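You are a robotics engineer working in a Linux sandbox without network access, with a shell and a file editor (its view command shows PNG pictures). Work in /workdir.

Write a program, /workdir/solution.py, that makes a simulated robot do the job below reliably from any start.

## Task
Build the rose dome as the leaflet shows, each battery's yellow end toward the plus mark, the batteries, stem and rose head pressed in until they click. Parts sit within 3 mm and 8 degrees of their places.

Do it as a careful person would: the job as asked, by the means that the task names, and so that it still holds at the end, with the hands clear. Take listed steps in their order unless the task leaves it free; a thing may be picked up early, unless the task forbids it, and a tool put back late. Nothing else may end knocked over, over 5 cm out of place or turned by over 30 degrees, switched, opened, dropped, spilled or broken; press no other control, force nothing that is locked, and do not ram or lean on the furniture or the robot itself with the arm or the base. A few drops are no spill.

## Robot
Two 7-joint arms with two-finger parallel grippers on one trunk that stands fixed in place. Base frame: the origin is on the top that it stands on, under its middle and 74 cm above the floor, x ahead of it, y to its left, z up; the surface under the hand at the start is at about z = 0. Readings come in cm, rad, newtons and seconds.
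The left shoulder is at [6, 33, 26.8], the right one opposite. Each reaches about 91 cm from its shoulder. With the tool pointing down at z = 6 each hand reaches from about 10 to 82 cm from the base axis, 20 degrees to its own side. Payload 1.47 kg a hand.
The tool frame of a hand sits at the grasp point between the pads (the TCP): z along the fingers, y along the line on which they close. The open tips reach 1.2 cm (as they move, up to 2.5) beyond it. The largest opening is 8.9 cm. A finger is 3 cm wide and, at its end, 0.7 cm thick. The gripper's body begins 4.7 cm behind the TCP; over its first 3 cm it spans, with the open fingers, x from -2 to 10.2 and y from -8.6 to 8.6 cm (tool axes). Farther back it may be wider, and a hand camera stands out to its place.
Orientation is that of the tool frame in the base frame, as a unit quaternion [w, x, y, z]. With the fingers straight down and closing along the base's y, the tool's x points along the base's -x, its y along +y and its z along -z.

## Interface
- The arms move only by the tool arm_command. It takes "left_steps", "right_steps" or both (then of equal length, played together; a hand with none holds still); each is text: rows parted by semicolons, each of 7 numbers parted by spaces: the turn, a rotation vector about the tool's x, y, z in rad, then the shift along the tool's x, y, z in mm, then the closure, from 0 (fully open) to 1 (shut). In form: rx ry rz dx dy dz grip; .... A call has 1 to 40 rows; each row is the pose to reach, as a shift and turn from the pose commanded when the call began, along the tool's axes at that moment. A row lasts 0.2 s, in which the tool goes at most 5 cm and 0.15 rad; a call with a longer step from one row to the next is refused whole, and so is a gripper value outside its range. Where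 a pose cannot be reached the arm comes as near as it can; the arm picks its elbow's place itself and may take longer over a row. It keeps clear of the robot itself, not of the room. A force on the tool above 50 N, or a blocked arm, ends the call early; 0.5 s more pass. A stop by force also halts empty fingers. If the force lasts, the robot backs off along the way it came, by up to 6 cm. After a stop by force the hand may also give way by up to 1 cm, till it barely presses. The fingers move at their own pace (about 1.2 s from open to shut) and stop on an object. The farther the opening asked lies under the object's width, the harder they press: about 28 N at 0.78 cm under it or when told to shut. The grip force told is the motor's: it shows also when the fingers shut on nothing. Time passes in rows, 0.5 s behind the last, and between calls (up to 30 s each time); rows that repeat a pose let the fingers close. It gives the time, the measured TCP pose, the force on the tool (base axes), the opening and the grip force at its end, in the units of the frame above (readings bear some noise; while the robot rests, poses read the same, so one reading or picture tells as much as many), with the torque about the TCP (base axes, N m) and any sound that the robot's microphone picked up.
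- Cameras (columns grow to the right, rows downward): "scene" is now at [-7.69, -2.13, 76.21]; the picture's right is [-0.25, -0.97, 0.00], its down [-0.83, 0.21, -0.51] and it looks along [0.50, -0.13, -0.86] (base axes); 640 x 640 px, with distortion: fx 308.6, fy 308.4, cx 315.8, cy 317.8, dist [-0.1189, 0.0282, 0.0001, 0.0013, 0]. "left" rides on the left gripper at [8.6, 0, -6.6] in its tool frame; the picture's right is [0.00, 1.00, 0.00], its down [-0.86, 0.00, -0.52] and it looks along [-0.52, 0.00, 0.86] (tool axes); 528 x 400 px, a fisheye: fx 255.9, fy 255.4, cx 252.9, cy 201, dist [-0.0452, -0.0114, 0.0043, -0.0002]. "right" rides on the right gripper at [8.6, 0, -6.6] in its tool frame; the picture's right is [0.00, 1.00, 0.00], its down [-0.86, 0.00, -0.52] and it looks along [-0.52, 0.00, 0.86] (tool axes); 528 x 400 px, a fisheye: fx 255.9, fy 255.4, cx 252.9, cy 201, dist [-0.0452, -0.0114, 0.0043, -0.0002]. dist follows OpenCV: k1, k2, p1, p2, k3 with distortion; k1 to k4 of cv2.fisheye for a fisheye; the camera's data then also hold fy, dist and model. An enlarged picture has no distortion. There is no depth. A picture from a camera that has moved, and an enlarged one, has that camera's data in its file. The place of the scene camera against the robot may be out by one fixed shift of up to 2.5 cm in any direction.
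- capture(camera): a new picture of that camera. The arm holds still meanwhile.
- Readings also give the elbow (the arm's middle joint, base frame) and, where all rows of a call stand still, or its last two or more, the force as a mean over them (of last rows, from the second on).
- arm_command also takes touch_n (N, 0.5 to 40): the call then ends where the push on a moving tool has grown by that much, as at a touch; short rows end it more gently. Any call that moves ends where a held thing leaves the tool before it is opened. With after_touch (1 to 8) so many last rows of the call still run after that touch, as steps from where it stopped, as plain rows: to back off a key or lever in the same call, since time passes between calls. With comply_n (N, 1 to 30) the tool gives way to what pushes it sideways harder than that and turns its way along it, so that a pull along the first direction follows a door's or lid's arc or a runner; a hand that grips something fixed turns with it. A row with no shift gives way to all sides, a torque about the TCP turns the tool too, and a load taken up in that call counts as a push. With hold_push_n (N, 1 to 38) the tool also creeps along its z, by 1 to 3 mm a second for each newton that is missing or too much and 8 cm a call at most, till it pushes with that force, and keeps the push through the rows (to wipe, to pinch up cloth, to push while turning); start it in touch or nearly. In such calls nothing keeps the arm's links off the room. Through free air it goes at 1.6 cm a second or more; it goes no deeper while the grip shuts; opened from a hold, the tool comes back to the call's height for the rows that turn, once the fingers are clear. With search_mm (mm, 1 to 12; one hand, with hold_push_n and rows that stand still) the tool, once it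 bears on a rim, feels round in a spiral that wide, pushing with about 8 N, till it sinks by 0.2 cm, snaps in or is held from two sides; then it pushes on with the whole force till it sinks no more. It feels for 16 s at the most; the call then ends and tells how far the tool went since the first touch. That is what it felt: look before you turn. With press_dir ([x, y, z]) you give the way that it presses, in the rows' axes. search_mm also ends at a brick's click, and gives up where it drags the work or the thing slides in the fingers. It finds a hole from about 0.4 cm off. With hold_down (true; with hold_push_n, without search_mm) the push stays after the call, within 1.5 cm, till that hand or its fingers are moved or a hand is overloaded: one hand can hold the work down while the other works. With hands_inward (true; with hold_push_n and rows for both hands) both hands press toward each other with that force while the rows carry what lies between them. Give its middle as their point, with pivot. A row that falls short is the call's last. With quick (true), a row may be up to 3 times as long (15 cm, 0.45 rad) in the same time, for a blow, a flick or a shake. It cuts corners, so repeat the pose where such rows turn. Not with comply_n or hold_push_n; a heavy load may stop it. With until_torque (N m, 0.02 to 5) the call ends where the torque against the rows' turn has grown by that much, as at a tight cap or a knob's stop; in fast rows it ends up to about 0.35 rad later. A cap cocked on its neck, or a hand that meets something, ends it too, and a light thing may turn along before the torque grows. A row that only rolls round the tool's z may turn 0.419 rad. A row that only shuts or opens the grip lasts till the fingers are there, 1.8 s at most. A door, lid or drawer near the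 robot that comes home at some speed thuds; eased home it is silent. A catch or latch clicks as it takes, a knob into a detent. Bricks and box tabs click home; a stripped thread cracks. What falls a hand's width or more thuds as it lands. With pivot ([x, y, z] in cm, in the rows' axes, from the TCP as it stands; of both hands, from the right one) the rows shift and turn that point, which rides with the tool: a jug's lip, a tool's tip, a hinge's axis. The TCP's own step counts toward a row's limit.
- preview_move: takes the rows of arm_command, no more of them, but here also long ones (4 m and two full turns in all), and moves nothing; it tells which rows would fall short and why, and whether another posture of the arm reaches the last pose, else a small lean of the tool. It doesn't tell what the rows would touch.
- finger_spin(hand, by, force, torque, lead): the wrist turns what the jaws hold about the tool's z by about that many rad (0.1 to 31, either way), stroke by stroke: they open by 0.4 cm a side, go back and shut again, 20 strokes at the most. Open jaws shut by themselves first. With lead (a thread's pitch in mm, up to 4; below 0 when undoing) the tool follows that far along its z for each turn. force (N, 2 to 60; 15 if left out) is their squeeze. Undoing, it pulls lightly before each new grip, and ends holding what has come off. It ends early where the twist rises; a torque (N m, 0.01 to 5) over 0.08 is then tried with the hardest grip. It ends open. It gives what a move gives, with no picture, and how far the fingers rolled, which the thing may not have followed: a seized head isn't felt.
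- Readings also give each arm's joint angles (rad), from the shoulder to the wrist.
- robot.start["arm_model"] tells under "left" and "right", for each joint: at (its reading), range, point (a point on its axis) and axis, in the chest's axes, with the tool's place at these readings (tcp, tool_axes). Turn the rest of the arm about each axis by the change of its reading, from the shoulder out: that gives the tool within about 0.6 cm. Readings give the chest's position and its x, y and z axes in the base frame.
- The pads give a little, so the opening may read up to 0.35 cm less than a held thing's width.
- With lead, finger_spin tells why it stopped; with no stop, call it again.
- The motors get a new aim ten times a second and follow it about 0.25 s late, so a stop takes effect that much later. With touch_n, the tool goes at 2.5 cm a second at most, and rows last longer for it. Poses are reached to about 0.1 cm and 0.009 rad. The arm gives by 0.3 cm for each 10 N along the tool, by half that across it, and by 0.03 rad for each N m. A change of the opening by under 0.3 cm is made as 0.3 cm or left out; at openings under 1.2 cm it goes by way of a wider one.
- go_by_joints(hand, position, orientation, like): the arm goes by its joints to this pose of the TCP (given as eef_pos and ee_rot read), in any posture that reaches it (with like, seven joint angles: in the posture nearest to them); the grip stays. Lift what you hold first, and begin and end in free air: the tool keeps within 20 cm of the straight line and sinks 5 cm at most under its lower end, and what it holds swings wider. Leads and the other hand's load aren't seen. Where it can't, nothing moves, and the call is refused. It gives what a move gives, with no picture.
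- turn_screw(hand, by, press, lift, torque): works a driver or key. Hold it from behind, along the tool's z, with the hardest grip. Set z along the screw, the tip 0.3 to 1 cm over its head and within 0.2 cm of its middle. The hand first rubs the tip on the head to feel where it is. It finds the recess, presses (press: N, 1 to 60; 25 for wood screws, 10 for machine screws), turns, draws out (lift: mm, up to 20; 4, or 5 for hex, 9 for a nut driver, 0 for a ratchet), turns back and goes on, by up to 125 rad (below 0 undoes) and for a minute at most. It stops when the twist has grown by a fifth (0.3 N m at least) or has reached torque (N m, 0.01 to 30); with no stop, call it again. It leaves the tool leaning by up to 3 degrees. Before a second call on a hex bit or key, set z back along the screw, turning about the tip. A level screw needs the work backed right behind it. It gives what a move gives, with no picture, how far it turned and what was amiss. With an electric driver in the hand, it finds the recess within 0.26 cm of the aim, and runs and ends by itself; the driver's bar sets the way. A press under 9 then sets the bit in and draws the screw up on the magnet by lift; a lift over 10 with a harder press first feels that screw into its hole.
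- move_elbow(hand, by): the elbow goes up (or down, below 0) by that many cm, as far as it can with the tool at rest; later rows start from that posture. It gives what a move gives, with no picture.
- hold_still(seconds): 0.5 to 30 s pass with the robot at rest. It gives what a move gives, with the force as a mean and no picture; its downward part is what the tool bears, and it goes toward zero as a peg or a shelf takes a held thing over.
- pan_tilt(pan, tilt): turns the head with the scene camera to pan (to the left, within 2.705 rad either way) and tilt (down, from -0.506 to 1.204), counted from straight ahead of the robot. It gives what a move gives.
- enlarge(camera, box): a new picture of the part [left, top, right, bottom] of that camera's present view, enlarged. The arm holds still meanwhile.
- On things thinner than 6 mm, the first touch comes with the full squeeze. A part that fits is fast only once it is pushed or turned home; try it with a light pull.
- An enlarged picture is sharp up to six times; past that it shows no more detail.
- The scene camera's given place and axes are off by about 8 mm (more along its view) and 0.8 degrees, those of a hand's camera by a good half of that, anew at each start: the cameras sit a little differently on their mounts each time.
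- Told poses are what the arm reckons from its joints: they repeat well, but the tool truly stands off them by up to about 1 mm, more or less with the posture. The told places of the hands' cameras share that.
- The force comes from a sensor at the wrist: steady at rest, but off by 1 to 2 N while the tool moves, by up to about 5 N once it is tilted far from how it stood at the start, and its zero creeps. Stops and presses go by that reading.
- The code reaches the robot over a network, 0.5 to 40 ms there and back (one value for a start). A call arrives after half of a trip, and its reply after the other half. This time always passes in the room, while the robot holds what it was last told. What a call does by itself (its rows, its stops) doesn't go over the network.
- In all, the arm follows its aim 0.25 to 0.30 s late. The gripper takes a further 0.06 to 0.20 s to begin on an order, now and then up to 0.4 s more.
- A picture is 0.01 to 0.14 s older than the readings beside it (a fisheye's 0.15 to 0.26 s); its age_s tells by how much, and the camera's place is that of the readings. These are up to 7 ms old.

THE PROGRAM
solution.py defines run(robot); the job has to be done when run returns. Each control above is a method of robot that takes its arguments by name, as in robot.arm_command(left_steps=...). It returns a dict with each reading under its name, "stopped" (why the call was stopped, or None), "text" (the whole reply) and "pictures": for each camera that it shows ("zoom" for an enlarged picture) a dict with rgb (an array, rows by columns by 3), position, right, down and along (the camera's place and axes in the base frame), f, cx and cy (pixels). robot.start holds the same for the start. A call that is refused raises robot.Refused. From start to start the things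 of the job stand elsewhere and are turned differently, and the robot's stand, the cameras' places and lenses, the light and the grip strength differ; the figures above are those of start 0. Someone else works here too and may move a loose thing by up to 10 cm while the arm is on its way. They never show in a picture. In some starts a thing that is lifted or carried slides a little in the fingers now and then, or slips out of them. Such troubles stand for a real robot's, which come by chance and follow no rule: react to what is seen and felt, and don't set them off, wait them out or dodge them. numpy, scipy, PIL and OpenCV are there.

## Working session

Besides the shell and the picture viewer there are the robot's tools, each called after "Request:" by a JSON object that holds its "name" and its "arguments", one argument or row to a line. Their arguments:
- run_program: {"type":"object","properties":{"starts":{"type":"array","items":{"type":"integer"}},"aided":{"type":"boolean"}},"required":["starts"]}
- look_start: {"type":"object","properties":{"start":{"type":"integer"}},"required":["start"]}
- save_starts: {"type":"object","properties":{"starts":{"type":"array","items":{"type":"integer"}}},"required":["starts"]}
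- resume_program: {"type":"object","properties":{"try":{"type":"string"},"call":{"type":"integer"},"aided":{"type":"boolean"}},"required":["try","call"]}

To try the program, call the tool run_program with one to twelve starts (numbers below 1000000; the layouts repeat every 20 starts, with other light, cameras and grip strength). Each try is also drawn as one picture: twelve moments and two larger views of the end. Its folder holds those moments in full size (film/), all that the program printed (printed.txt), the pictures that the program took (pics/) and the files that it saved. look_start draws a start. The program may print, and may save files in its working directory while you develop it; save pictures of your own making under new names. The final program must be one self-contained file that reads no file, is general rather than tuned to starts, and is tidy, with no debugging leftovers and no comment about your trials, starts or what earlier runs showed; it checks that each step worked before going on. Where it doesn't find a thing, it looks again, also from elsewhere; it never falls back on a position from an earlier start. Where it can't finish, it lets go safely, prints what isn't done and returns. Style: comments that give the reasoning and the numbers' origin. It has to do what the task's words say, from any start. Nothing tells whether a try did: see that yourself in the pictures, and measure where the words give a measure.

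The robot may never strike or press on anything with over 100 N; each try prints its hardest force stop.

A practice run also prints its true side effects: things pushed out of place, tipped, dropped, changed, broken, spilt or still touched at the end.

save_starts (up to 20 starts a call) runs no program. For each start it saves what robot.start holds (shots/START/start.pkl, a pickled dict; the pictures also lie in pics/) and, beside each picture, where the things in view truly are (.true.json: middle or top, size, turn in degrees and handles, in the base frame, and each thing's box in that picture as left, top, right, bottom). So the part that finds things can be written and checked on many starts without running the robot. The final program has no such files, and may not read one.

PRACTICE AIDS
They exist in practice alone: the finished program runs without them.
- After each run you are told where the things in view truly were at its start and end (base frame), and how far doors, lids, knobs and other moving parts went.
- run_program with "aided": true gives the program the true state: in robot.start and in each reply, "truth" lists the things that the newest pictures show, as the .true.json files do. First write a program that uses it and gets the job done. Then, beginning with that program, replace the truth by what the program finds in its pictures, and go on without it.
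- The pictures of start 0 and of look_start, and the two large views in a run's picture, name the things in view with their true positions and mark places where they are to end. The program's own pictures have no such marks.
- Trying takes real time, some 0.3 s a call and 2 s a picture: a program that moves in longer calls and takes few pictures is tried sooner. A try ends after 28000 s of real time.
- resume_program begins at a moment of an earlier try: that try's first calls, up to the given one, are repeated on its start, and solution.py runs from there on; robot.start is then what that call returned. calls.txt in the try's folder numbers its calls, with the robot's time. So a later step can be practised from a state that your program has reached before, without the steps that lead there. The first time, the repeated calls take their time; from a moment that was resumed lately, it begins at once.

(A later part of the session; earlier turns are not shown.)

Request:
{"name": "run_program", "arguments": {
  "starts": [2421,2422,2423,2425,2427,2428,2521,2523,2525,2530],
  "aided": true
}}

```text
start 2421: the program ran to its end; ended at 1127 s after 813 calls; force stops 0; side effects: none; picture: runs/054_start2421/film.png
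truly, at the start (base frame, cm): marble dome base middle [33.2, 2.5, 3.2], turned -170.0 degrees; moss cover middle [17.3, -16.1, 2.0], turned -151.0 degrees; light ring middle [29.4, 28.4, 0.6], turned -151.0 degrees; large leaf pair middle [19.1, 30.6, 0.9], turned -153.0 degrees; small leaf trio middle [34.9, 46.8, 1.0], turned -14.0 degrees; sepal star middle [48.6, 11.6, 0.6], turned 72.0 degrees; clear dome middle [38.7, -14.6, 10.4], turned -169.0 degrees; satin bow middle [33.0, -33.3, 1.4], turned -67.0 degrees; battery middle [15.7, 1.4, 0.7], turned -145.0 degrees; battery middle [46.6, 5.3, 0.7], turned 97.0 degrees; rose stem middle [47.8, 44.0, 5.1], turned -90.0 degrees; silk rose head middle [57.7, 44.0, 2.0], turned -12.0 degrees; peg board middle [43.8, 35.5, 1.4], turned -90.0 degrees; battery rest middle [28.3, 19.5, 0.6], turned -90.0 degrees; leaflet middle [63.9, 8.1, 13.3], turned -90.0 degrees
truly, at the end (base frame, cm): marble dome base middle [33.3, 2.6, 3.2], turned -170.0 degrees; moss cover middle [33.3, 2.6, 4.4], turned -118.0 degrees; light ring middle [33.4, 2.6, 5.8], turned -170.0 degrees; large leaf pair middle [33.3, 2.6, 7.8], turned -171.0 degrees; small leaf trio middle [32.6, 2.6, 9.5], turned -172.0 degrees; sepal star middle [33.3, 2.7, 11.0], turned 45.0 degrees; clear dome middle [33.3, 2.7, 12.0], turned 179.0 degrees; satin bow middle [33.3, 2.7, 21.0], turned 5.0 degrees; rose stem middle [33.3, 2.6, 8.7], turned -37.0 degrees; silk rose head middle [33.3, 2.7, 14.7], turned 19.0 degrees
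stem: the stem was dropped
leaf pair: the leaf pair was dropped
leaf pair: the fingers met something on their way down
leaf pair: the right hand does not get through: the pose is out of reach
leaf pair: the leaf pair sits turned on the stem
The rose dome is built.

start 2422: the program ran to its end; ended at 986 s after 740 calls; force stops 0; side effects: none; picture: runs/054_start2422/film.png
truly, at the start (base frame, cm): marble dome base middle [21.7, -1.4, 3.2], turned -96.0 degrees; moss cover middle [43.9, -6.1, 2.0], turned -87.0 degrees; light ring middle [33.5, 43.6, 0.6], turned 63.0 degrees; large leaf pair middle [42.5, 49.9, 1.9], turned 100.0 degrees; small leaf trio middle [43.1, 22.0, 0.9], turned 31.0 degrees; sepal star middle [49.8, 10.3, 0.6], turned 96.0 degrees; clear dome middle [47.6, -32.9, 10.4], turned 147.0 degrees; satin bow middle [23.0, -30.8, 1.4], turned -106.0 degrees; battery middle [37.2, 9.9, 0.7], turned 60.0 degrees; battery middle [25.0, 47.5, 0.7], turned -79.0 degrees; rose stem middle [50.2, 48.3, 5.1], turned -90.0 degrees; silk rose head middle [31.2, 27.7, 3.6], turned -73.0 degrees; battery rest middle [29.2, 27.2, 0.6], turned -104.0 degrees; leaflet middle [65.9, 1.1, 13.3], turned -86.0 degrees; peg board middle [46.2, 39.8, 1.4], turned -90.0 degrees
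truly, at the end (base frame, cm): marble dome base middle [21.7, -1.3, 3.2], turned -95.0 degrees; moss cover middle [21.7, -1.3, 4.4], turned -115.0 degrees; light ring middle [21.7, -1.3, 5.8], turned -95.0 degrees; large leaf pair middle [21.7, -1.3, 7.8], turned -95.0 degrees; small leaf trio middle [22.3, -1.0, 9.5], turned 24.0 degrees; sepal star middle [21.6, -1.1, 11.0], turned 120.0 degrees; clear dome middle [21.8, -1.2, 12.0], turned -106.0 degrees; satin bow middle [21.8, -1.1, 21.0], turned -95.0 degrees; rose stem middle [21.7, -1.3, 8.7], turned -87.0 degrees; silk rose head middle [21.7, -1.2, 14.7], turned 79.0 degrees
stem: the stem was dropped
leaf pair: the leaf pair was dropped
The rose dome is built.

start 2423: the program ran to its end; ended at 1201 s after 850 calls; force stops 0; side effects: none; picture: runs/054_start2423/film.png
truly, at the start (base frame, cm): marble dome base middle [42.8, 1.6, 3.2], turned 41.0 degrees; moss cover middle [11.3, -12.4, 2.0], turned 71.0 degrees; light ring middle [64.5, 31.7, 0.6], turned 3.0 degrees; large leaf pair middle [9.4, 13.4, 0.9], turned 48.0 degrees; small leaf trio middle [33.8, 56.5, 0.9], turned 41.0 degrees; sepal star middle [45.1, 18.6, 0.6], turned -162.0 degrees; clear dome middle [45.4, -23.5, 10.4], turned 5.0 degrees; satin bow middle [30.3, -19.8, 1.4], turned 59.0 degrees; battery middle [22.0, -8.4, 0.7], turned 127.0 degrees; battery middle [28.2, -7.0, 0.7], turned 64.0 degrees; rose stem middle [47.8, 44.0, 5.1], turned -90.0 degrees; silk rose head middle [31.9, 17.7, 2.2], turned 167.0 degrees; battery rest middle [26.5, 21.2, 0.6], turned -95.0 degrees; leaflet middle [68.2, -4.4, 13.3], turned -90.0 degrees; peg board middle [43.8, 35.5, 1.4], turned -90.0 degrees
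truly, at the end (base frame, cm): marble dome base middle [42.7, 1.6, 3.2], turned 40.0 degrees; moss cover middle [42.8, 1.6, 4.4], turned 111.0 degrees; light ring middle [42.8, 1.7, 5.8], turned -50.0 degrees; large leaf pair middle [42.7, 1.7, 7.8], turned 38.0 degrees; small leaf trio middle [42.9, 1.0, 9.5], turned -80.0 degrees; sepal star middle [42.6, 1.6, 11.0], turned -176.0 degrees; clear dome middle [42.6, 1.6, 12.0], turned 45.0 degrees; satin bow middle [42.6, 1.6, 21.0], turned 40.0 degrees; rose stem middle [42.7, 1.6, 8.7], turned 47.0 degrees; silk rose head middle [42.8, 1.7, 14.7], turned 29.0 degrees
stem: the stem was dropped
leaf pair: the leaf pair was dropped
leaf pair: the leaf pair sits turned on the stem
dome: the dome has slipped out of the fingers
The rose dome is built.

start 2425: the program ran to its end; ended at 1359 s after 969 calls; force stops 0; side effects: none; picture: runs/054_start2425/film.png
truly, at the start (base frame, cm): marble dome base middle [38.6, -12.0, 3.2], turned -7.0 degrees; moss cover middle [20.1, -19.7, 2.0], turned -148.0 degrees; light ring middle [22.4, -0.5, 0.6], turned -76.0 degrees; large leaf pair middle [30.7, 30.4, 0.9], turned 85.0 degrees; small leaf trio middle [44.0, 38.1, 1.9], turned -176.0 degrees; sepal star middle [8.4, 14.2, 0.6], turned 98.0 degrees; clear dome middle [44.5, -35.6, 10.4], turned 102.0 degrees; satin bow middle [28.9, -34.9, 1.4], turned -120.0 degrees; battery middle [40.7, 4.4, 0.7], turned 104.0 degrees; battery middle [11.7, -0.9, 0.7], turned 143.0 degrees; rose stem middle [48.3, 42.4, 5.1], turned -87.0 degrees; silk rose head middle [21.6, 15.7, 3.2], turned -121.0 degrees; battery rest middle [22.1, 15.6, 0.6], turned -86.0 degrees; leaflet middle [60.7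, -2.0, 13.3], turned -90.0 degrees
truly, at the end (base frame, cm): marble dome base middle [38.5, -11.9, 3.2], turned -7.0 degrees; moss cover middle [38.4, -11.9, 4.4], turned -132.0 degrees; light ring middle [38.4, -12.0, 5.8], turned -51.0 degrees; large leaf pair middle [38.5, -11.9, 7.8], turned -7.0 degrees; small leaf trio middle [38.3, -11.4, 9.5], turned 112.0 degrees; sepal star middle [38.4, -11.8, 11.0], turned 135.0 degrees; clear dome middle [38.6, -11.8, 12.0], turned 117.0 degrees; satin bow middle [38.6, -11.8, 21.0], turned -6.0 degrees; silk rose head middle [38.6, -11.8, 14.7], turned 9.0 degrees
stem: the stem was dropped
stem: no hand has room to take it and bring it down where it belongs
stem: no hand has room to take it and bring it down where it belongs
leaf pair: the leaf pair was dropped
leaf pair: the leaf pair sits turned on the stem
leaf trio: the fingers met something on their way down
The rose dome is built.

start 2427: the program ran to its end; ended at 1305 s after 940 calls; force stops 0; side effects: none; picture: runs/054_start2427/film.png
truly, at the start (base frame, cm): marble dome base middle [35.3, -5.9, 3.2], turned -105.0 degrees; moss cover middle [24.0, -24.3, 2.0], turned 170.0 degrees; light ring middle [49.3, -14.1, 0.6], turned -114.0 degrees; large leaf pair middle [37.8, 35.4, 1.9], turned 38.0 degrees; small leaf trio middle [19.1, 0.2, 1.7], turned 66.0 degrees; sepal star middle [32.6, 11.4, 0.6], turned 79.0 degrees; clear dome middle [46.1, -28.0, 10.4], turned -1.0 degrees; satin bow middle [29.9, -40.0, 1.4], turned -153.0 degrees; battery middle [35.4, -21.6, 0.7], turned -40.0 degrees; battery middle [61.9, 25.4, 0.7], turned 120.0 degrees; rose stem middle [47.8, 34.0, 5.1], turned -90.0 degrees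; silk rose head middle [23.4, 20.9, 2.0], turned -109.0 degrees; peg board middle [43.8, 25.5, 1.4], turned -90.0 degrees; leaflet middle [66.3, -3.3, 13.3], turned -87.0 degrees; battery rest middle [16.1, -0.3, 0.6], turned -87.0 degrees
truly, at the end (base frame, cm): marble dome base middle [35.3, -5.8, 3.2], turned -105.0 degrees; moss cover middle [35.3, -5.8, 4.4], turned -160.0 degrees; light ring middle [35.3, -5.7, 5.8], turned -107.0 degrees; large leaf pair middle [35.2, -5.8, 7.8], turned 76.0 degrees; small leaf trio middle [34.9, -5.4, 9.5], turned 136.0 degrees; sepal star middle [35.2, -5.7, 11.0], turned 111.0 degrees; clear dome middle [35.1, -5.8, 12.0], turned 29.0 degrees; satin bow middle [35.2, -5.8, 21.0], turned -105.0 degrees; silk rose head middle [35.1, -5.7, 14.7], turned 106.0 degrees
battery: the fingers closed to 0.0 cm, and not on it
stem: the stem was dropped
leaf pair: the leaf pair was dropped
leaf pair: the leaf pair sits turned on the stem
The rose dome is built.

start 2428: the program ran to its end; ended at 1616 s after 1088 calls; force stops 0; side effects: none; picture: runs/054_start2428/film.png
truly, at the start (base frame, cm): marble dome base middle [37.1, 5.5, 3.2], turned 0.0 degrees; moss cover middle [15.7, -17.6, 2.0], turned 173.0 degrees; light ring middle [31.1, 31.8, 0.6], turned -12.0 degrees; large leaf pair middle [28.6, 39.5, 0.9], turned -180.0 degrees; small leaf trio middle [50.3, 33.0, 1.9], turned 12.0 degrees; sepal star middle [28.1, 19.5, 0.6], turned -150.0 degrees; clear dome middle [46.9, -32.9, 10.4], turned 84.0 degrees; satin bow middle [30.9, -27.7, 1.4], turned -34.0 degrees; battery middle [22.7, -2.4, 0.7], turned 111.0 degrees; battery middle [26.7, 25.3, 0.7], turned -167.0 degrees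; rose stem middle [50.0, 43.4, 5.1], turned -95.0 degrees; silk rose head middle [8.7, 12.0, 2.0], turned 88.0 degrees; leaflet middle [58.4, 0.0, 13.3], turned -90.0 degrees; peg board middle [45.2, 35.3, 1.4], turned -95.0 degrees; battery rest middle [16.8, 9.5, 0.6], turned -60.0 degrees; twine spool middle [74.8, 62.0, 3.4], turned -90.0 degrees
truly, at the end (base frame, cm): marble dome base middle [37.0, 5.5, 3.2], turned 0.0 degrees; moss cover middle [37.0, 5.5, 4.4], turned -172.0 degrees; light ring middle [37.0, 5.5, 5.8], turned 2.0 degrees; large leaf pair middle [37.1, 5.5, 7.8], turned -4.0 degrees; small leaf trio middle [37.7, 5.5, 9.5], turned -1.0 degrees; sepal star middle [36.9, 5.4, 11.0], turned -144.0 degrees; clear dome middle [37.0, 5.5, 12.0], turned 129.0 degrees; satin bow middle [37.1, 5.4, 21.0], turned 1.0 degrees; rose stem middle [37.0, 5.5, 8.7], turned 154.0 degrees; silk rose head middle [37.0, 5.4, 14.7], turned -148.0 degrees
battery: the battery has slipped out of the fingers
stem: the stem was dropped
leaf pair: the leaf pair was dropped
leaf pair: no hand has room to take it and bring it down where it belongs
leaf pair: the leaf pair has slipped out of the fingers
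rose head: the rose head has slipped out of the fingers
The rose dome is built.

start 2521: the program ran to its end; ended at 1423 s after 893 calls; force stops 0; side effects: none; picture: runs/054_start2521/film.png
truly, at the start (base frame, cm): marble dome base middle [33.2, 2.5, 3.2], turned -170.0 degrees; moss cover middle [17.3, -16.1, 2.0], turned -151.0 degrees; light ring middle [29.4, 28.4, 0.6], turned -151.0 degrees; large leaf pair middle [19.1, 30.6, 0.9], turned -153.0 degrees; small leaf trio middle [34.9, 46.8, 1.0], turned -14.0 degrees; sepal star middle [48.6, 11.6, 0.6], turned 72.0 degrees; clear dome middle [38.7, -14.6, 10.4], turned -169.0 degrees; satin bow middle [33.0, -33.3, 1.4], turned -67.0 degrees; battery middle [15.7, 1.4, 0.7], turned -145.0 degrees; battery middle [46.6, 5.3, 0.7], turned 97.0 degrees; rose stem middle [47.8, 44.0, 5.1], turned -90.0 degrees; silk rose head middle [57.7, 44.0, 2.0], turned -12.0 degrees; battery rest middle [28.3, 19.5, 0.6], turned -90.0 degrees; peg board middle [43.8, 35.5, 1.4], turned -90.0 degrees; leaflet middle [63.9, 8.1, 13.3], turned -90.0 degrees
truly, at the end (base frame, cm): marble dome base middle [33.3, 2.6, 3.2], turned -171.0 degrees; moss cover middle [33.3, 2.7, 4.4], turned -102.0 degrees; light ring middle [23.3, 50.4, 2.1], turned -14.0 degrees; large leaf pair middle [19.1, 30.6, 0.9], turned -153.0 degrees; small leaf trio middle [34.9, 46.8, 1.0], turned -14.0 degrees; sepal star middle [48.6, 11.6, 0.6], turned 72.0 degrees; clear dome middle [38.7, -14.6, 10.4], turned -169.0 degrees; satin bow middle [33.0, -33.3, 1.4], turned -67.0 degrees; rose stem middle [47.8, 44.0, 5.1], turned -90.0 degrees; silk rose head middle [57.7, 44.0, 2.0], turned -12.0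 degrees
battery: the battery has slipped out of the fingers
light ring: the light ring was dropped
light ring: the light ring is nowhere to be seen
light ring: the light ring is nowhere to be seen
light ring: the left hand does not get through: the pose is out of reach
light ring: the light ring is nowhere to be seen
light ring: the light ring is nowhere to be seen
light ring: the left hand does not get through: the pose is out of reach
Stopped: the light ring would not go in.
Not built in: light ring, stem, leaf pair, leaf trio, sepal star, rose head, dome, bow.

start 2523: the program ran to its end; ended at 1609 s after 1055 calls; force stops 0; side effects: none; picture: runs/054_start2523/film.png
truly, at the start (base frame, cm): marble dome base middle [42.8, 1.6, 3.2], turned 41.0 degrees; moss cover middle [11.3, -12.4, 2.0], turned 71.0 degrees; light ring middle [64.5, 31.7, 0.6], turned 3.0 degrees; large leaf pair middle [9.4, 13.4, 0.9], turned 48.0 degrees; small leaf trio middle [33.8, 56.5, 0.9], turned 41.0 degrees; sepal star middle [45.1, 18.6, 0.6], turned -162.0 degrees; clear dome middle [45.4, -23.5, 10.4], turned 5.0 degrees; satin bow middle [30.3, -19.8, 1.4], turned 59.0 degrees; battery middle [22.0, -8.4, 0.7], turned 127.0 degrees; battery middle [28.2, -7.0, 0.7], turned 64.0 degrees; rose stem middle [47.8, 44.0, 5.1], turned -90.0 degrees; silk rose head middle [31.9, 17.7, 2.2], turned 167.0 degrees; peg board middle [43.8, 35.5, 1.4], turned -90.0 degrees; battery rest middle [26.5, 21.2, 0.6], turned -95.0 degrees; leaflet middle [68.2, -4.4, 13.3], turned -90.0 degrees
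truly, at the end (base frame, cm): marble dome base middle [42.7, 1.6, 3.2], turned 40.0 degrees; moss cover middle [42.7, 1.6, 4.4], turned 87.0 degrees; light ring middle [42.7, 1.6, 5.8], turned -50.0 degrees; large leaf pair middle [42.7, 1.6, 7.8], turned 40.0 degrees; small leaf trio middle [42.8, 1.0, 9.5], turned -81.0 degrees; sepal star middle [42.7, 1.8, 11.0], turned 111.0 degrees; clear dome middle [42.8, 1.5, 12.0], turned 20.0 degrees; satin bow middle [42.7, 1.4, 21.0], turned 40.0 degrees; rose stem middle [42.7, 1.6, 8.7], turned 23.0 degrees; silk rose head middle [42.6, 1.6, 14.7], turned 137.0 degrees
light ring: the light ring was dropped
stem: the stem has slipped out of the fingers
leaf trio: the leaf trio was dropped
leaf trio: the leaf trio is nowhere to be seen
sepal star: the sepal star was dropped
bow: the bow was dropped
The rose dome is built.

start 2525: the program ran to its end; ended at 1573 s after 1127 calls; force stops 0; side effects: none; picture: runs/054_start2525/film.png
truly, at the start (base frame, cm): marble dome base middle [38.6, -12.0, 3.2], turned -7.0 degrees; moss cover middle [20.1, -19.7, 2.0], turned -148.0 degrees; light ring middle [22.4, -0.5, 0.6], turned -76.0 degrees; large leaf pair middle [30.7, 30.4, 0.9], turned 85.0 degrees; small leaf trio middle [44.0, 38.1, 1.9], turned -176.0 degrees; sepal star middle [8.4, 14.2, 0.6], turned 98.0 degrees; clear dome middle [44.5, -35.6, 10.4], turned 102.0 degrees; satin bow middle [28.9, -34.9, 1.4], turned -120.0 degrees; battery middle [40.7, 4.4, 0.7], turned 104.0 degrees; battery middle [11.7, -1.0, 0.7], turned 143.0 degrees; rose stem middle [48.3, 42.3, 5.1], turned -87.0 degrees; silk rose head middle [21.6, 15.7, 3.2], turned -121.0 degrees; leaflet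 middle [60.7, -2.0, 13.3], turned -90.0 degrees; battery rest middle [22.2, 15.6, 0.6], turned -86.0 degrees; peg board middle [44.8, 33.6, 1.4], turned -87.0 degrees
truly, at the end (base frame, cm): marble dome base middle [38.4, -11.8, 3.2], turned -5.0 degrees; moss cover middle [38.4, -11.8, 4.4], turned 161.0 degrees; light ring middle [38.3, -11.8, 5.8], turned 39.0 degrees; large leaf pair middle [38.4, -11.8, 7.8], turned 174.0 degrees; small leaf trio middle [38.2, -11.2, 9.5], turned 113.0 degrees; sepal star middle [38.3, -11.8, 11.0], turned -151.0 degrees; clear dome middle [38.4, -11.9, 12.0], turned 118.0 degrees; satin bow middle [38.5, -12.0, 21.0], turned 174.0 degrees; rose stem middle [38.4, -11.8, 8.7], turned -93.0 degrees; silk rose head middle [38.5, -11.7, 14.7], turned 11.0 degrees
light ring: the light ring was dropped
leaf trio: the fingers met something on their way down
leaf trio: the fingers met something on their way down
leaf trio: the leaf trio was dropped
leaf trio: the leaf pair sits turned on the stem
sepal star: the sepal star was dropped
rose head: it does not go home
bow: the bow was dropped
The rose dome is built.

start 2530: the program ran to its end; ended at 2664 s after 1289 calls; force stops 0; side effects: none; picture: runs/054_start2530/film.png
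truly, at the start (base frame, cm): marble dome base middle [37.1, 13.6, 3.2], turned -106.0 degrees; moss cover middle [16.8, -0.2, 2.0], turned -3.0 degrees; light ring middle [35.1, -9.7, 0.6], turned -62.0 degrees; large leaf pair middle [57.6, 51.3, 0.9], turned -13.0 degrees; small leaf trio middle [33.0, 31.5, 0.9], turned -119.0 degrees; sepal star middle [18.2, 40.2, 0.6], turned -160.0 degrees; clear dome middle [48.1, -19.8, 10.4], turned -3.0 degrees; satin bow middle [15.0, -15.0, 1.4], turned 32.0 degrees; battery middle [22.6, 11.3, 0.7], turned -82.0 degrees; battery middle [50.9, 21.7, 0.7], turned -110.0 degrees; rose stem middle [47.8, 54.0, 5.1], turned -90.0 degrees; silk rose head middle [57.6, 45.3, 2.0], turned 78.0 degrees; peg board middle [43.8, 45.5, 1.4], turned -90.0 degrees; battery rest middle [28.3, 29.5, 0.6], turned -90.0 degrees; leaflet middle [66.6, 10.2, 13.3], turned -87.0 degrees
truly, at the end (base frame, cm): marble dome base middle [37.1, 13.6, 3.2], turned -107.0 degrees; moss cover middle [37.1, 13.6, 4.4], turned 3.0 degrees; light ring middle [38.6, -8.8, 2.1], turned -175.0 degrees; large leaf pair middle [57.6, 51.3, 0.9], turned -13.0 degrees; small leaf trio middle [33.0, 31.5, 0.9], turned -119.0 degrees; sepal star middle [18.2, 40.2, 0.6], turned -160.0 degrees; clear dome middle [48.1, -19.8, 10.4], turned -3.0 degrees; satin bow middle [15.0, -15.0, 1.4], turned 32.0 degrees; rose stem middle [47.8, 54.0, 5.1], turned -90.0 degrees; silk rose head middle [57.6, 45.3, 2.0], turned 78.0 degrees
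light ring: the light ring was dropped
light ring: the light ring is nowhere to be seen
light ring: the light ring is nowhere to be seen
light ring: the light ring is nowhere to be seen
light ring: the light ring is nowhere to be seen
light ring: the light ring is nowhere to be seen
light ring: the light ring is nowhere to be seen
Stopped: the light ring would not go in.
Not built in: light ring, stem, leaf pair, leaf trio, sepal star, rose head, dome, bow.
```

```bash
cd /workdir; for s in 2521 2530; do echo "## $s"; grep -E "^(=====|TROUBLE|TRUE|size up|tipped|STOP|SHORT|DROPPED)" runs/054_start$s/log.txt | awk '/light ring/{f=1} f' | cut -c1-140 | head -24; done; grep -n "def ring_outline" -A16 dev/d_parts.py
```

```text
## 2521
===== light ring 375.4
DROPPED light ring [29.56 27.03  7.4 ] [ 0.5   0.29 -0.  ]
TROUBLE light ring the light ring was dropped
===== light ring 419.2
size up light ring [29.36 27.81  1.1 ] tilt 179 score 0.69
TRUE light ring None
size up light ring [22.13 50.46  1.75] tilt 152 score 0.09
size up light ring [41.48 60.54  1.8 ] tilt 155 score 0.00
size up light ring [22.44 32.69  1.77] tilt 154 score 0.06
size up light ring [51.33 29.8   1.2 ] tilt 175 score 0.06
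size up light ring [30.22 33.26  1.13] tilt 180 score 0.00
TRUE light ring ([23.3, 50.4, 2.1], 90)
TROUBLE light ring the light ring is nowhere to be seen
===== light ring 849.0
size up light ring [33.4  45.26  2.02] tilt 143 score 0.12
size up light ring [45.53 60.8   1.8 ] tilt 155 score 0.00
TRUE light ring ([23.3, 50.4, 2.1], 90)
TROUBLE light ring the light ring is nowhere to be seen
===== light ring 1022.3
SHORT [-7.91 33.02  8.1 ] [-4.34 29.46  8.1 ] [-2.58 -1.03 -1.1   3.   -0.59  1.31  1.03] [2.57] [-0.2  0.9 -0.2] ['clock: 1088.7', "left ha
TRUE light ring ([23.3, 50.4, 2.1], 90)
TROUBLE light ring the left hand does not get through: the pose is out of reach
===== light ring 1088.7
size up light ring [33.47 69.34  2.11] tilt 90 score 0.22
## 2530
===== light ring 304.4
DROPPED light ring [36.98 11.64 11.24] [ 0.78 -0.73 -0.  ]
TROUBLE light ring the light ring was dropped
===== light ring 343.1
size up light ring [37.41 14.45  7.07] tilt 157 score 0.99
TRUE light ring ([37.4, 14.2, 6.6], 23)
SHORT [37.74 -7.49  7.27] [40.7  -7.54  9.29] [ 0.55  1.52  0.14  0.38  0.68  2.29 -2.34] [-0.23] [-1.5 -0.4 -0.2] ['clock: 435.8', 'left ha
size up light ring [24.58 -8.81  1.8 ] tilt 155 score 0.00
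size up light ring [ 36.75 -13.71   1.8 ] tilt 155 score 0.00
size up light ring [ 48.89 -23.94   1.79] tilt 155 score 0.05
size up light ring [ 46.   -17.58   1.92] tilt 155 score 0.03
size up light ring [34.19 21.79  3.43] tilt 152 score 0.04
size up light ring [ 54.45 -20.23   2.46] tilt 86 score 0.18
size up light ring [43.73 25.54  1.13] tilt 180 score 0.00
size up light ring [42.95  9.59  3.28] tilt 155 score 0.12
TRUE light ring ([38.6, -8.8, 2.1], 90)
TROUBLE light ring the light ring is nowhere to be seen
===== light ring 884.3
size up light ring [ 53.98 -18.49   0.83] tilt 87 score 0.21
size up light ring [ 54.18 -18.6    1.25] tilt 86 score 0.19
size up light ring [ 43.29 -22.1    1.56] tilt 154 score 0.05
size up light ring [ 43.97 -22.39   1.92] tilt 155 score 0.04
size up light ring [ 43.92 -20.12   1.96] tilt 155 score 0.06
size up light ring [ 51.84 -24.66   2.49] tilt 90 score 0.14
78:def ring_outline(eye):
79-    """The face that shows, with the lamps if that is the top. Seen edge on, light and shade may be any way round."""
80-    top, edge_on = eye[2] > 0.55, abs(eye[2]) < 0.5 * length(eye[:2])
81-    rows = [rim(1.1 * top, 2.2, ANY if edge_on else BRIGHT, n=32), rim(1.1 * top, 1.3, ANY if edge_on else DARK, n=24)]
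82-    rows += [rim(1.1, 0.185, YELLOW, middle=1.755 * heading(k * TURN / 8), n=6) for k in range(8) if top]
83-    if edge_on:
84-        rows += [rim(1.1 - 1.1 * top, 2.2, ANY, eye, 1, n=32), flanks(0, 1.1, 2.2, ANY, eye, 4)]
85-    return np.vstack(rows)
86-
87-
88-def stem_outline(eye):
89-    return np.vstack([flanks(2.6, STEM_LENGTH - 0.2, STEM_R, GREEN, eye, 20),
90-                      rim(STEM_LENGTH - 0.05, STEM_R - 0.04, GREEN, eye, -1, n=16),
91-                      rim(2.0, HUB_R, GREEN, eye, -1, n=16), rim(1.6, HUB_R, GREEN, eye, 1, n=16)])
92-
93-
94-def shaft_outline(low, top, eye):
```

```bash
cd /workdir && ls && ls dev && wc -l dev/*.py && cat dev/mk.sh
```

```text
dev
dev_bak_032
dev_bak_036
dev_bak_042
dev_bak_047
dev_bak_048
dev_bak_049
dev_bak_050
dev_bak_052
dev_bak_053
final_053.py
pics
runs
shots
solution.py
start0
sv
__pycache__
a_geom.py
b_arm.py
c_cam.py
cal0.py
d_parts.py
dims.py
dims2.py
e_things.py
ed.py
f_table.py
fake.py
g_cell.py
h_job.py
held_test.py
leaf0.py
lib.py
lib0.py
mk.sh
mklib.sh
mkx.sh
mont.py
mosaic.py
resume.py
rose0.py
scan0.py
scan1.py
stats.py
sum.py
survey_prog.py
tidy.py
truth.py
x_exp.py
xlib.py
y_dev.py
z_bowexp.txt
   135 dev/a_geom.py
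   442 dev/b_arm.py
   309 dev/c_cam.py
    30 dev/cal0.py
   198 dev/d_parts.py
    23 dev/dims.py
    17 dev/dims2.py
   521 dev/e_things.py
     4 dev/ed.py
   158 dev/f_table.py
    66 dev/fake.py
   271 dev/g_cell.py
   585 dev/h_job.py
    15 dev/held_test.py
    48 dev/leaf0.py
  2744 dev/lib.py
    63 dev/lib0.py
    12 dev/mont.py
    12 dev/mosaic.py
     4 dev/resume.py
    38 dev/rose0.py
    36 dev/scan0.py
    22 dev/scan1.py
    12 dev/stats.py
    26 dev/sum.py
   944 dev/survey_prog.py
    19 dev/tidy.py
     7 dev/truth.py
   175 dev/x_exp.py
  1392 dev/xlib.py
   128 dev/y_dev.py
  8456 total
#!/bin/bash
# dev build (with logging) -> solution.py and dev/lib.py; "mk.sh final" strips the dev lines (#D); #F lines are final-only
cd /workdir
if [ "$1" = final ]; then cat dev/[a-h]_*.py | grep -v '#D$' | sed 's/   #F$//' > solution.py; else cat dev/[a-h]_*.py dev/y_dev.py | grep -v '#F$' > dev/lib.py; cp dev/lib.py solution.py; fi
python3 -c "import solution"; wc -l solution.py
```

```bash
cd /workdir && ls runs/054_start2521 | head -100; grep -E '^(=====|TROUBLE|TRUE|size up|STOP|SLIP|DROPPED|VERDICT)' runs/054_start2521/log.txt | cut -c1-260 | head -80
```

```text
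calls.txt
cp0.pkl
cp1.pkl
cp2.pkl
cp3.pkl
film
film.png
log.txt
m001_glance_dome.pkl
m002_glance_base.pkl
m003_tips.pkl
m004_glance_dome.pkl
m005_glance_base.pkl
m006_tips.pkl
m007_glance_dome.pkl
m008_glance_battery.pkl
m009_take_battery.pkl
m010_glance_dome.pkl
m011_find.pkl
m012_rest_battery.pkl
m013_glance_dome.pkl
m014_glance_battery.pkl
m015_take_battery.pkl
m016_base.pkl
m017_held_battery.pkl
m018_base.pkl
m019_inspect_battery.pkl
m020_glance_base.pkl
m021_glance_dome.pkl
m022_glance_battery.pkl
m023_take_battery.pkl
m024_base.pkl
m025_held_battery.pkl
m026_base.pkl
m027_inspect_battery.pkl
m028_glance_base.pkl
m029_glance_dome.pkl
m030_glance_cover.pkl
m031_take_cover.pkl
m032_base.pkl
m033_held_cover.pkl
m034_base.pkl
m035_inspect_cover.pkl
m036_glance_base.pkl
m037_glance_dome.pkl
m038_glance_ring.pkl
m039_take_ring.pkl
m040_glance_dome.pkl
m041_find.pkl
m042_rest_ring.pkl
m043_glance_dome.pkl
m044_take_ring.pkl
m045_glance_dome.pkl
m046_find.pkl
m047_rest_ring.pkl
m048_find.pkl
m049_find.pkl
m050_find.pkl
m051_find.pkl
m052_find.pkl
m053_find.pkl
m054_find.pkl
m055_find.pkl
m056_find.pkl
m057_find.pkl
m058_rest_ring.pkl
m059_find.pkl
m060_rest_ring.pkl
m061_rest_ring.pkl
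m062_find.pkl
m063_rest_ring.pkl
m064_find.pkl
m065_find.pkl
m066_find.pkl
m067_glance_dome.pkl
m068_find.pkl
m069_find.pkl
m070_find.pkl
m071_find.pkl
m072_find.pkl
m073_find.pkl
m074_find.pkl
m075_find.pkl
m076_find.pkl
m077_find.pkl
m078_find.pkl
m079_rest_ring.pkl
m080_rest_ring.pkl
m081_find.pkl
m082_find.pkl
m083_find.pkl
m084_find.pkl
m085_find.pkl
m086_glance_dome.pkl
m087_find.pkl
m088_find.pkl
m089_find.pkl
m090_find.pkl
m091_find.pkl
m092_find.pkl
===== battery 123.0
SLIP battery [27.59  0.07  8.76] 0.0 22.5 stopped (left hand): the held thing left the tool; the commanded pose is now the measured one
TROUBLE battery the battery has slipped out of the fingers
===== battery 150.2
size up battery [ 25.92 -27.64   0.03] tilt 5 score 0.88
TRUE battery ([25.9, -27.5, 0.7], 45)
===== battery 258.8
===== moss cover 314.6
===== light ring 375.4
DROPPED light ring [29.56 27.03  7.4 ] [ 0.5   0.29 -0.  ]
TROUBLE light ring the light ring was dropped
===== light ring 419.2
size up light ring [29.36 27.81  1.1 ] tilt 179 score 0.69
TRUE light ring None
size up light ring [22.13 50.46  1.75] tilt 152 score 0.09
size up light ring [41.48 60.54  1.8 ] tilt 155 score 0.00
size up light ring [22.44 32.69  1.77] tilt 154 score 0.06
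size up light ring [51.33 29.8   1.2 ] tilt 175 score 0.06
size up light ring [30.22 33.26  1.13] tilt 180 score 0.00
TRUE light ring ([23.3, 50.4, 2.1], 90)
TROUBLE light ring the light ring is nowhere to be seen
===== light ring 849.0
size up light ring [33.4  45.26  2.02] tilt 143 score 0.12
size up light ring [45.53 60.8   1.8 ] tilt 155 score 0.00
TRUE light ring ([23.3, 50.4, 2.1], 90)
TROUBLE light ring the light ring is nowhere to be seen
===== light ring 1022.3
TRUE light ring ([23.3, 50.4, 2.1], 90)
TROUBLE light ring the left hand does not get through: the pose is out of reach
===== light ring 1088.7
size up light ring [33.47 69.34  2.11] tilt 90 score 0.22
size up light ring [ 1.09 32.69  2.27] tilt 91 score 0.24
TRUE light ring ([23.3, 50.4, 2.1], 90)
TROUBLE light ring the light ring is nowhere to be seen
===== light ring 1253.0
TRUE light ring ([23.3, 50.4, 2.1], 90)
TROUBLE light ring the light ring is nowhere to be seen
===== light ring 1347.4
TRUE light ring ([23.3, 50.4, 2.1], 90)
TROUBLE light ring the left hand does not get through: the pose is out of reach
VERDICT cover z4.4 d0.1, ring z2.1 y22 t90, pair z0.9 y18, trio z1.0 y37 t5, star z0.6 y27, dome z10.4 d18.0, bow z1.4 y-76, battery z3.5 y0, battery z3.5 y0, stem z5.1 d43.9, head z2.0 d48.1 t77
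```

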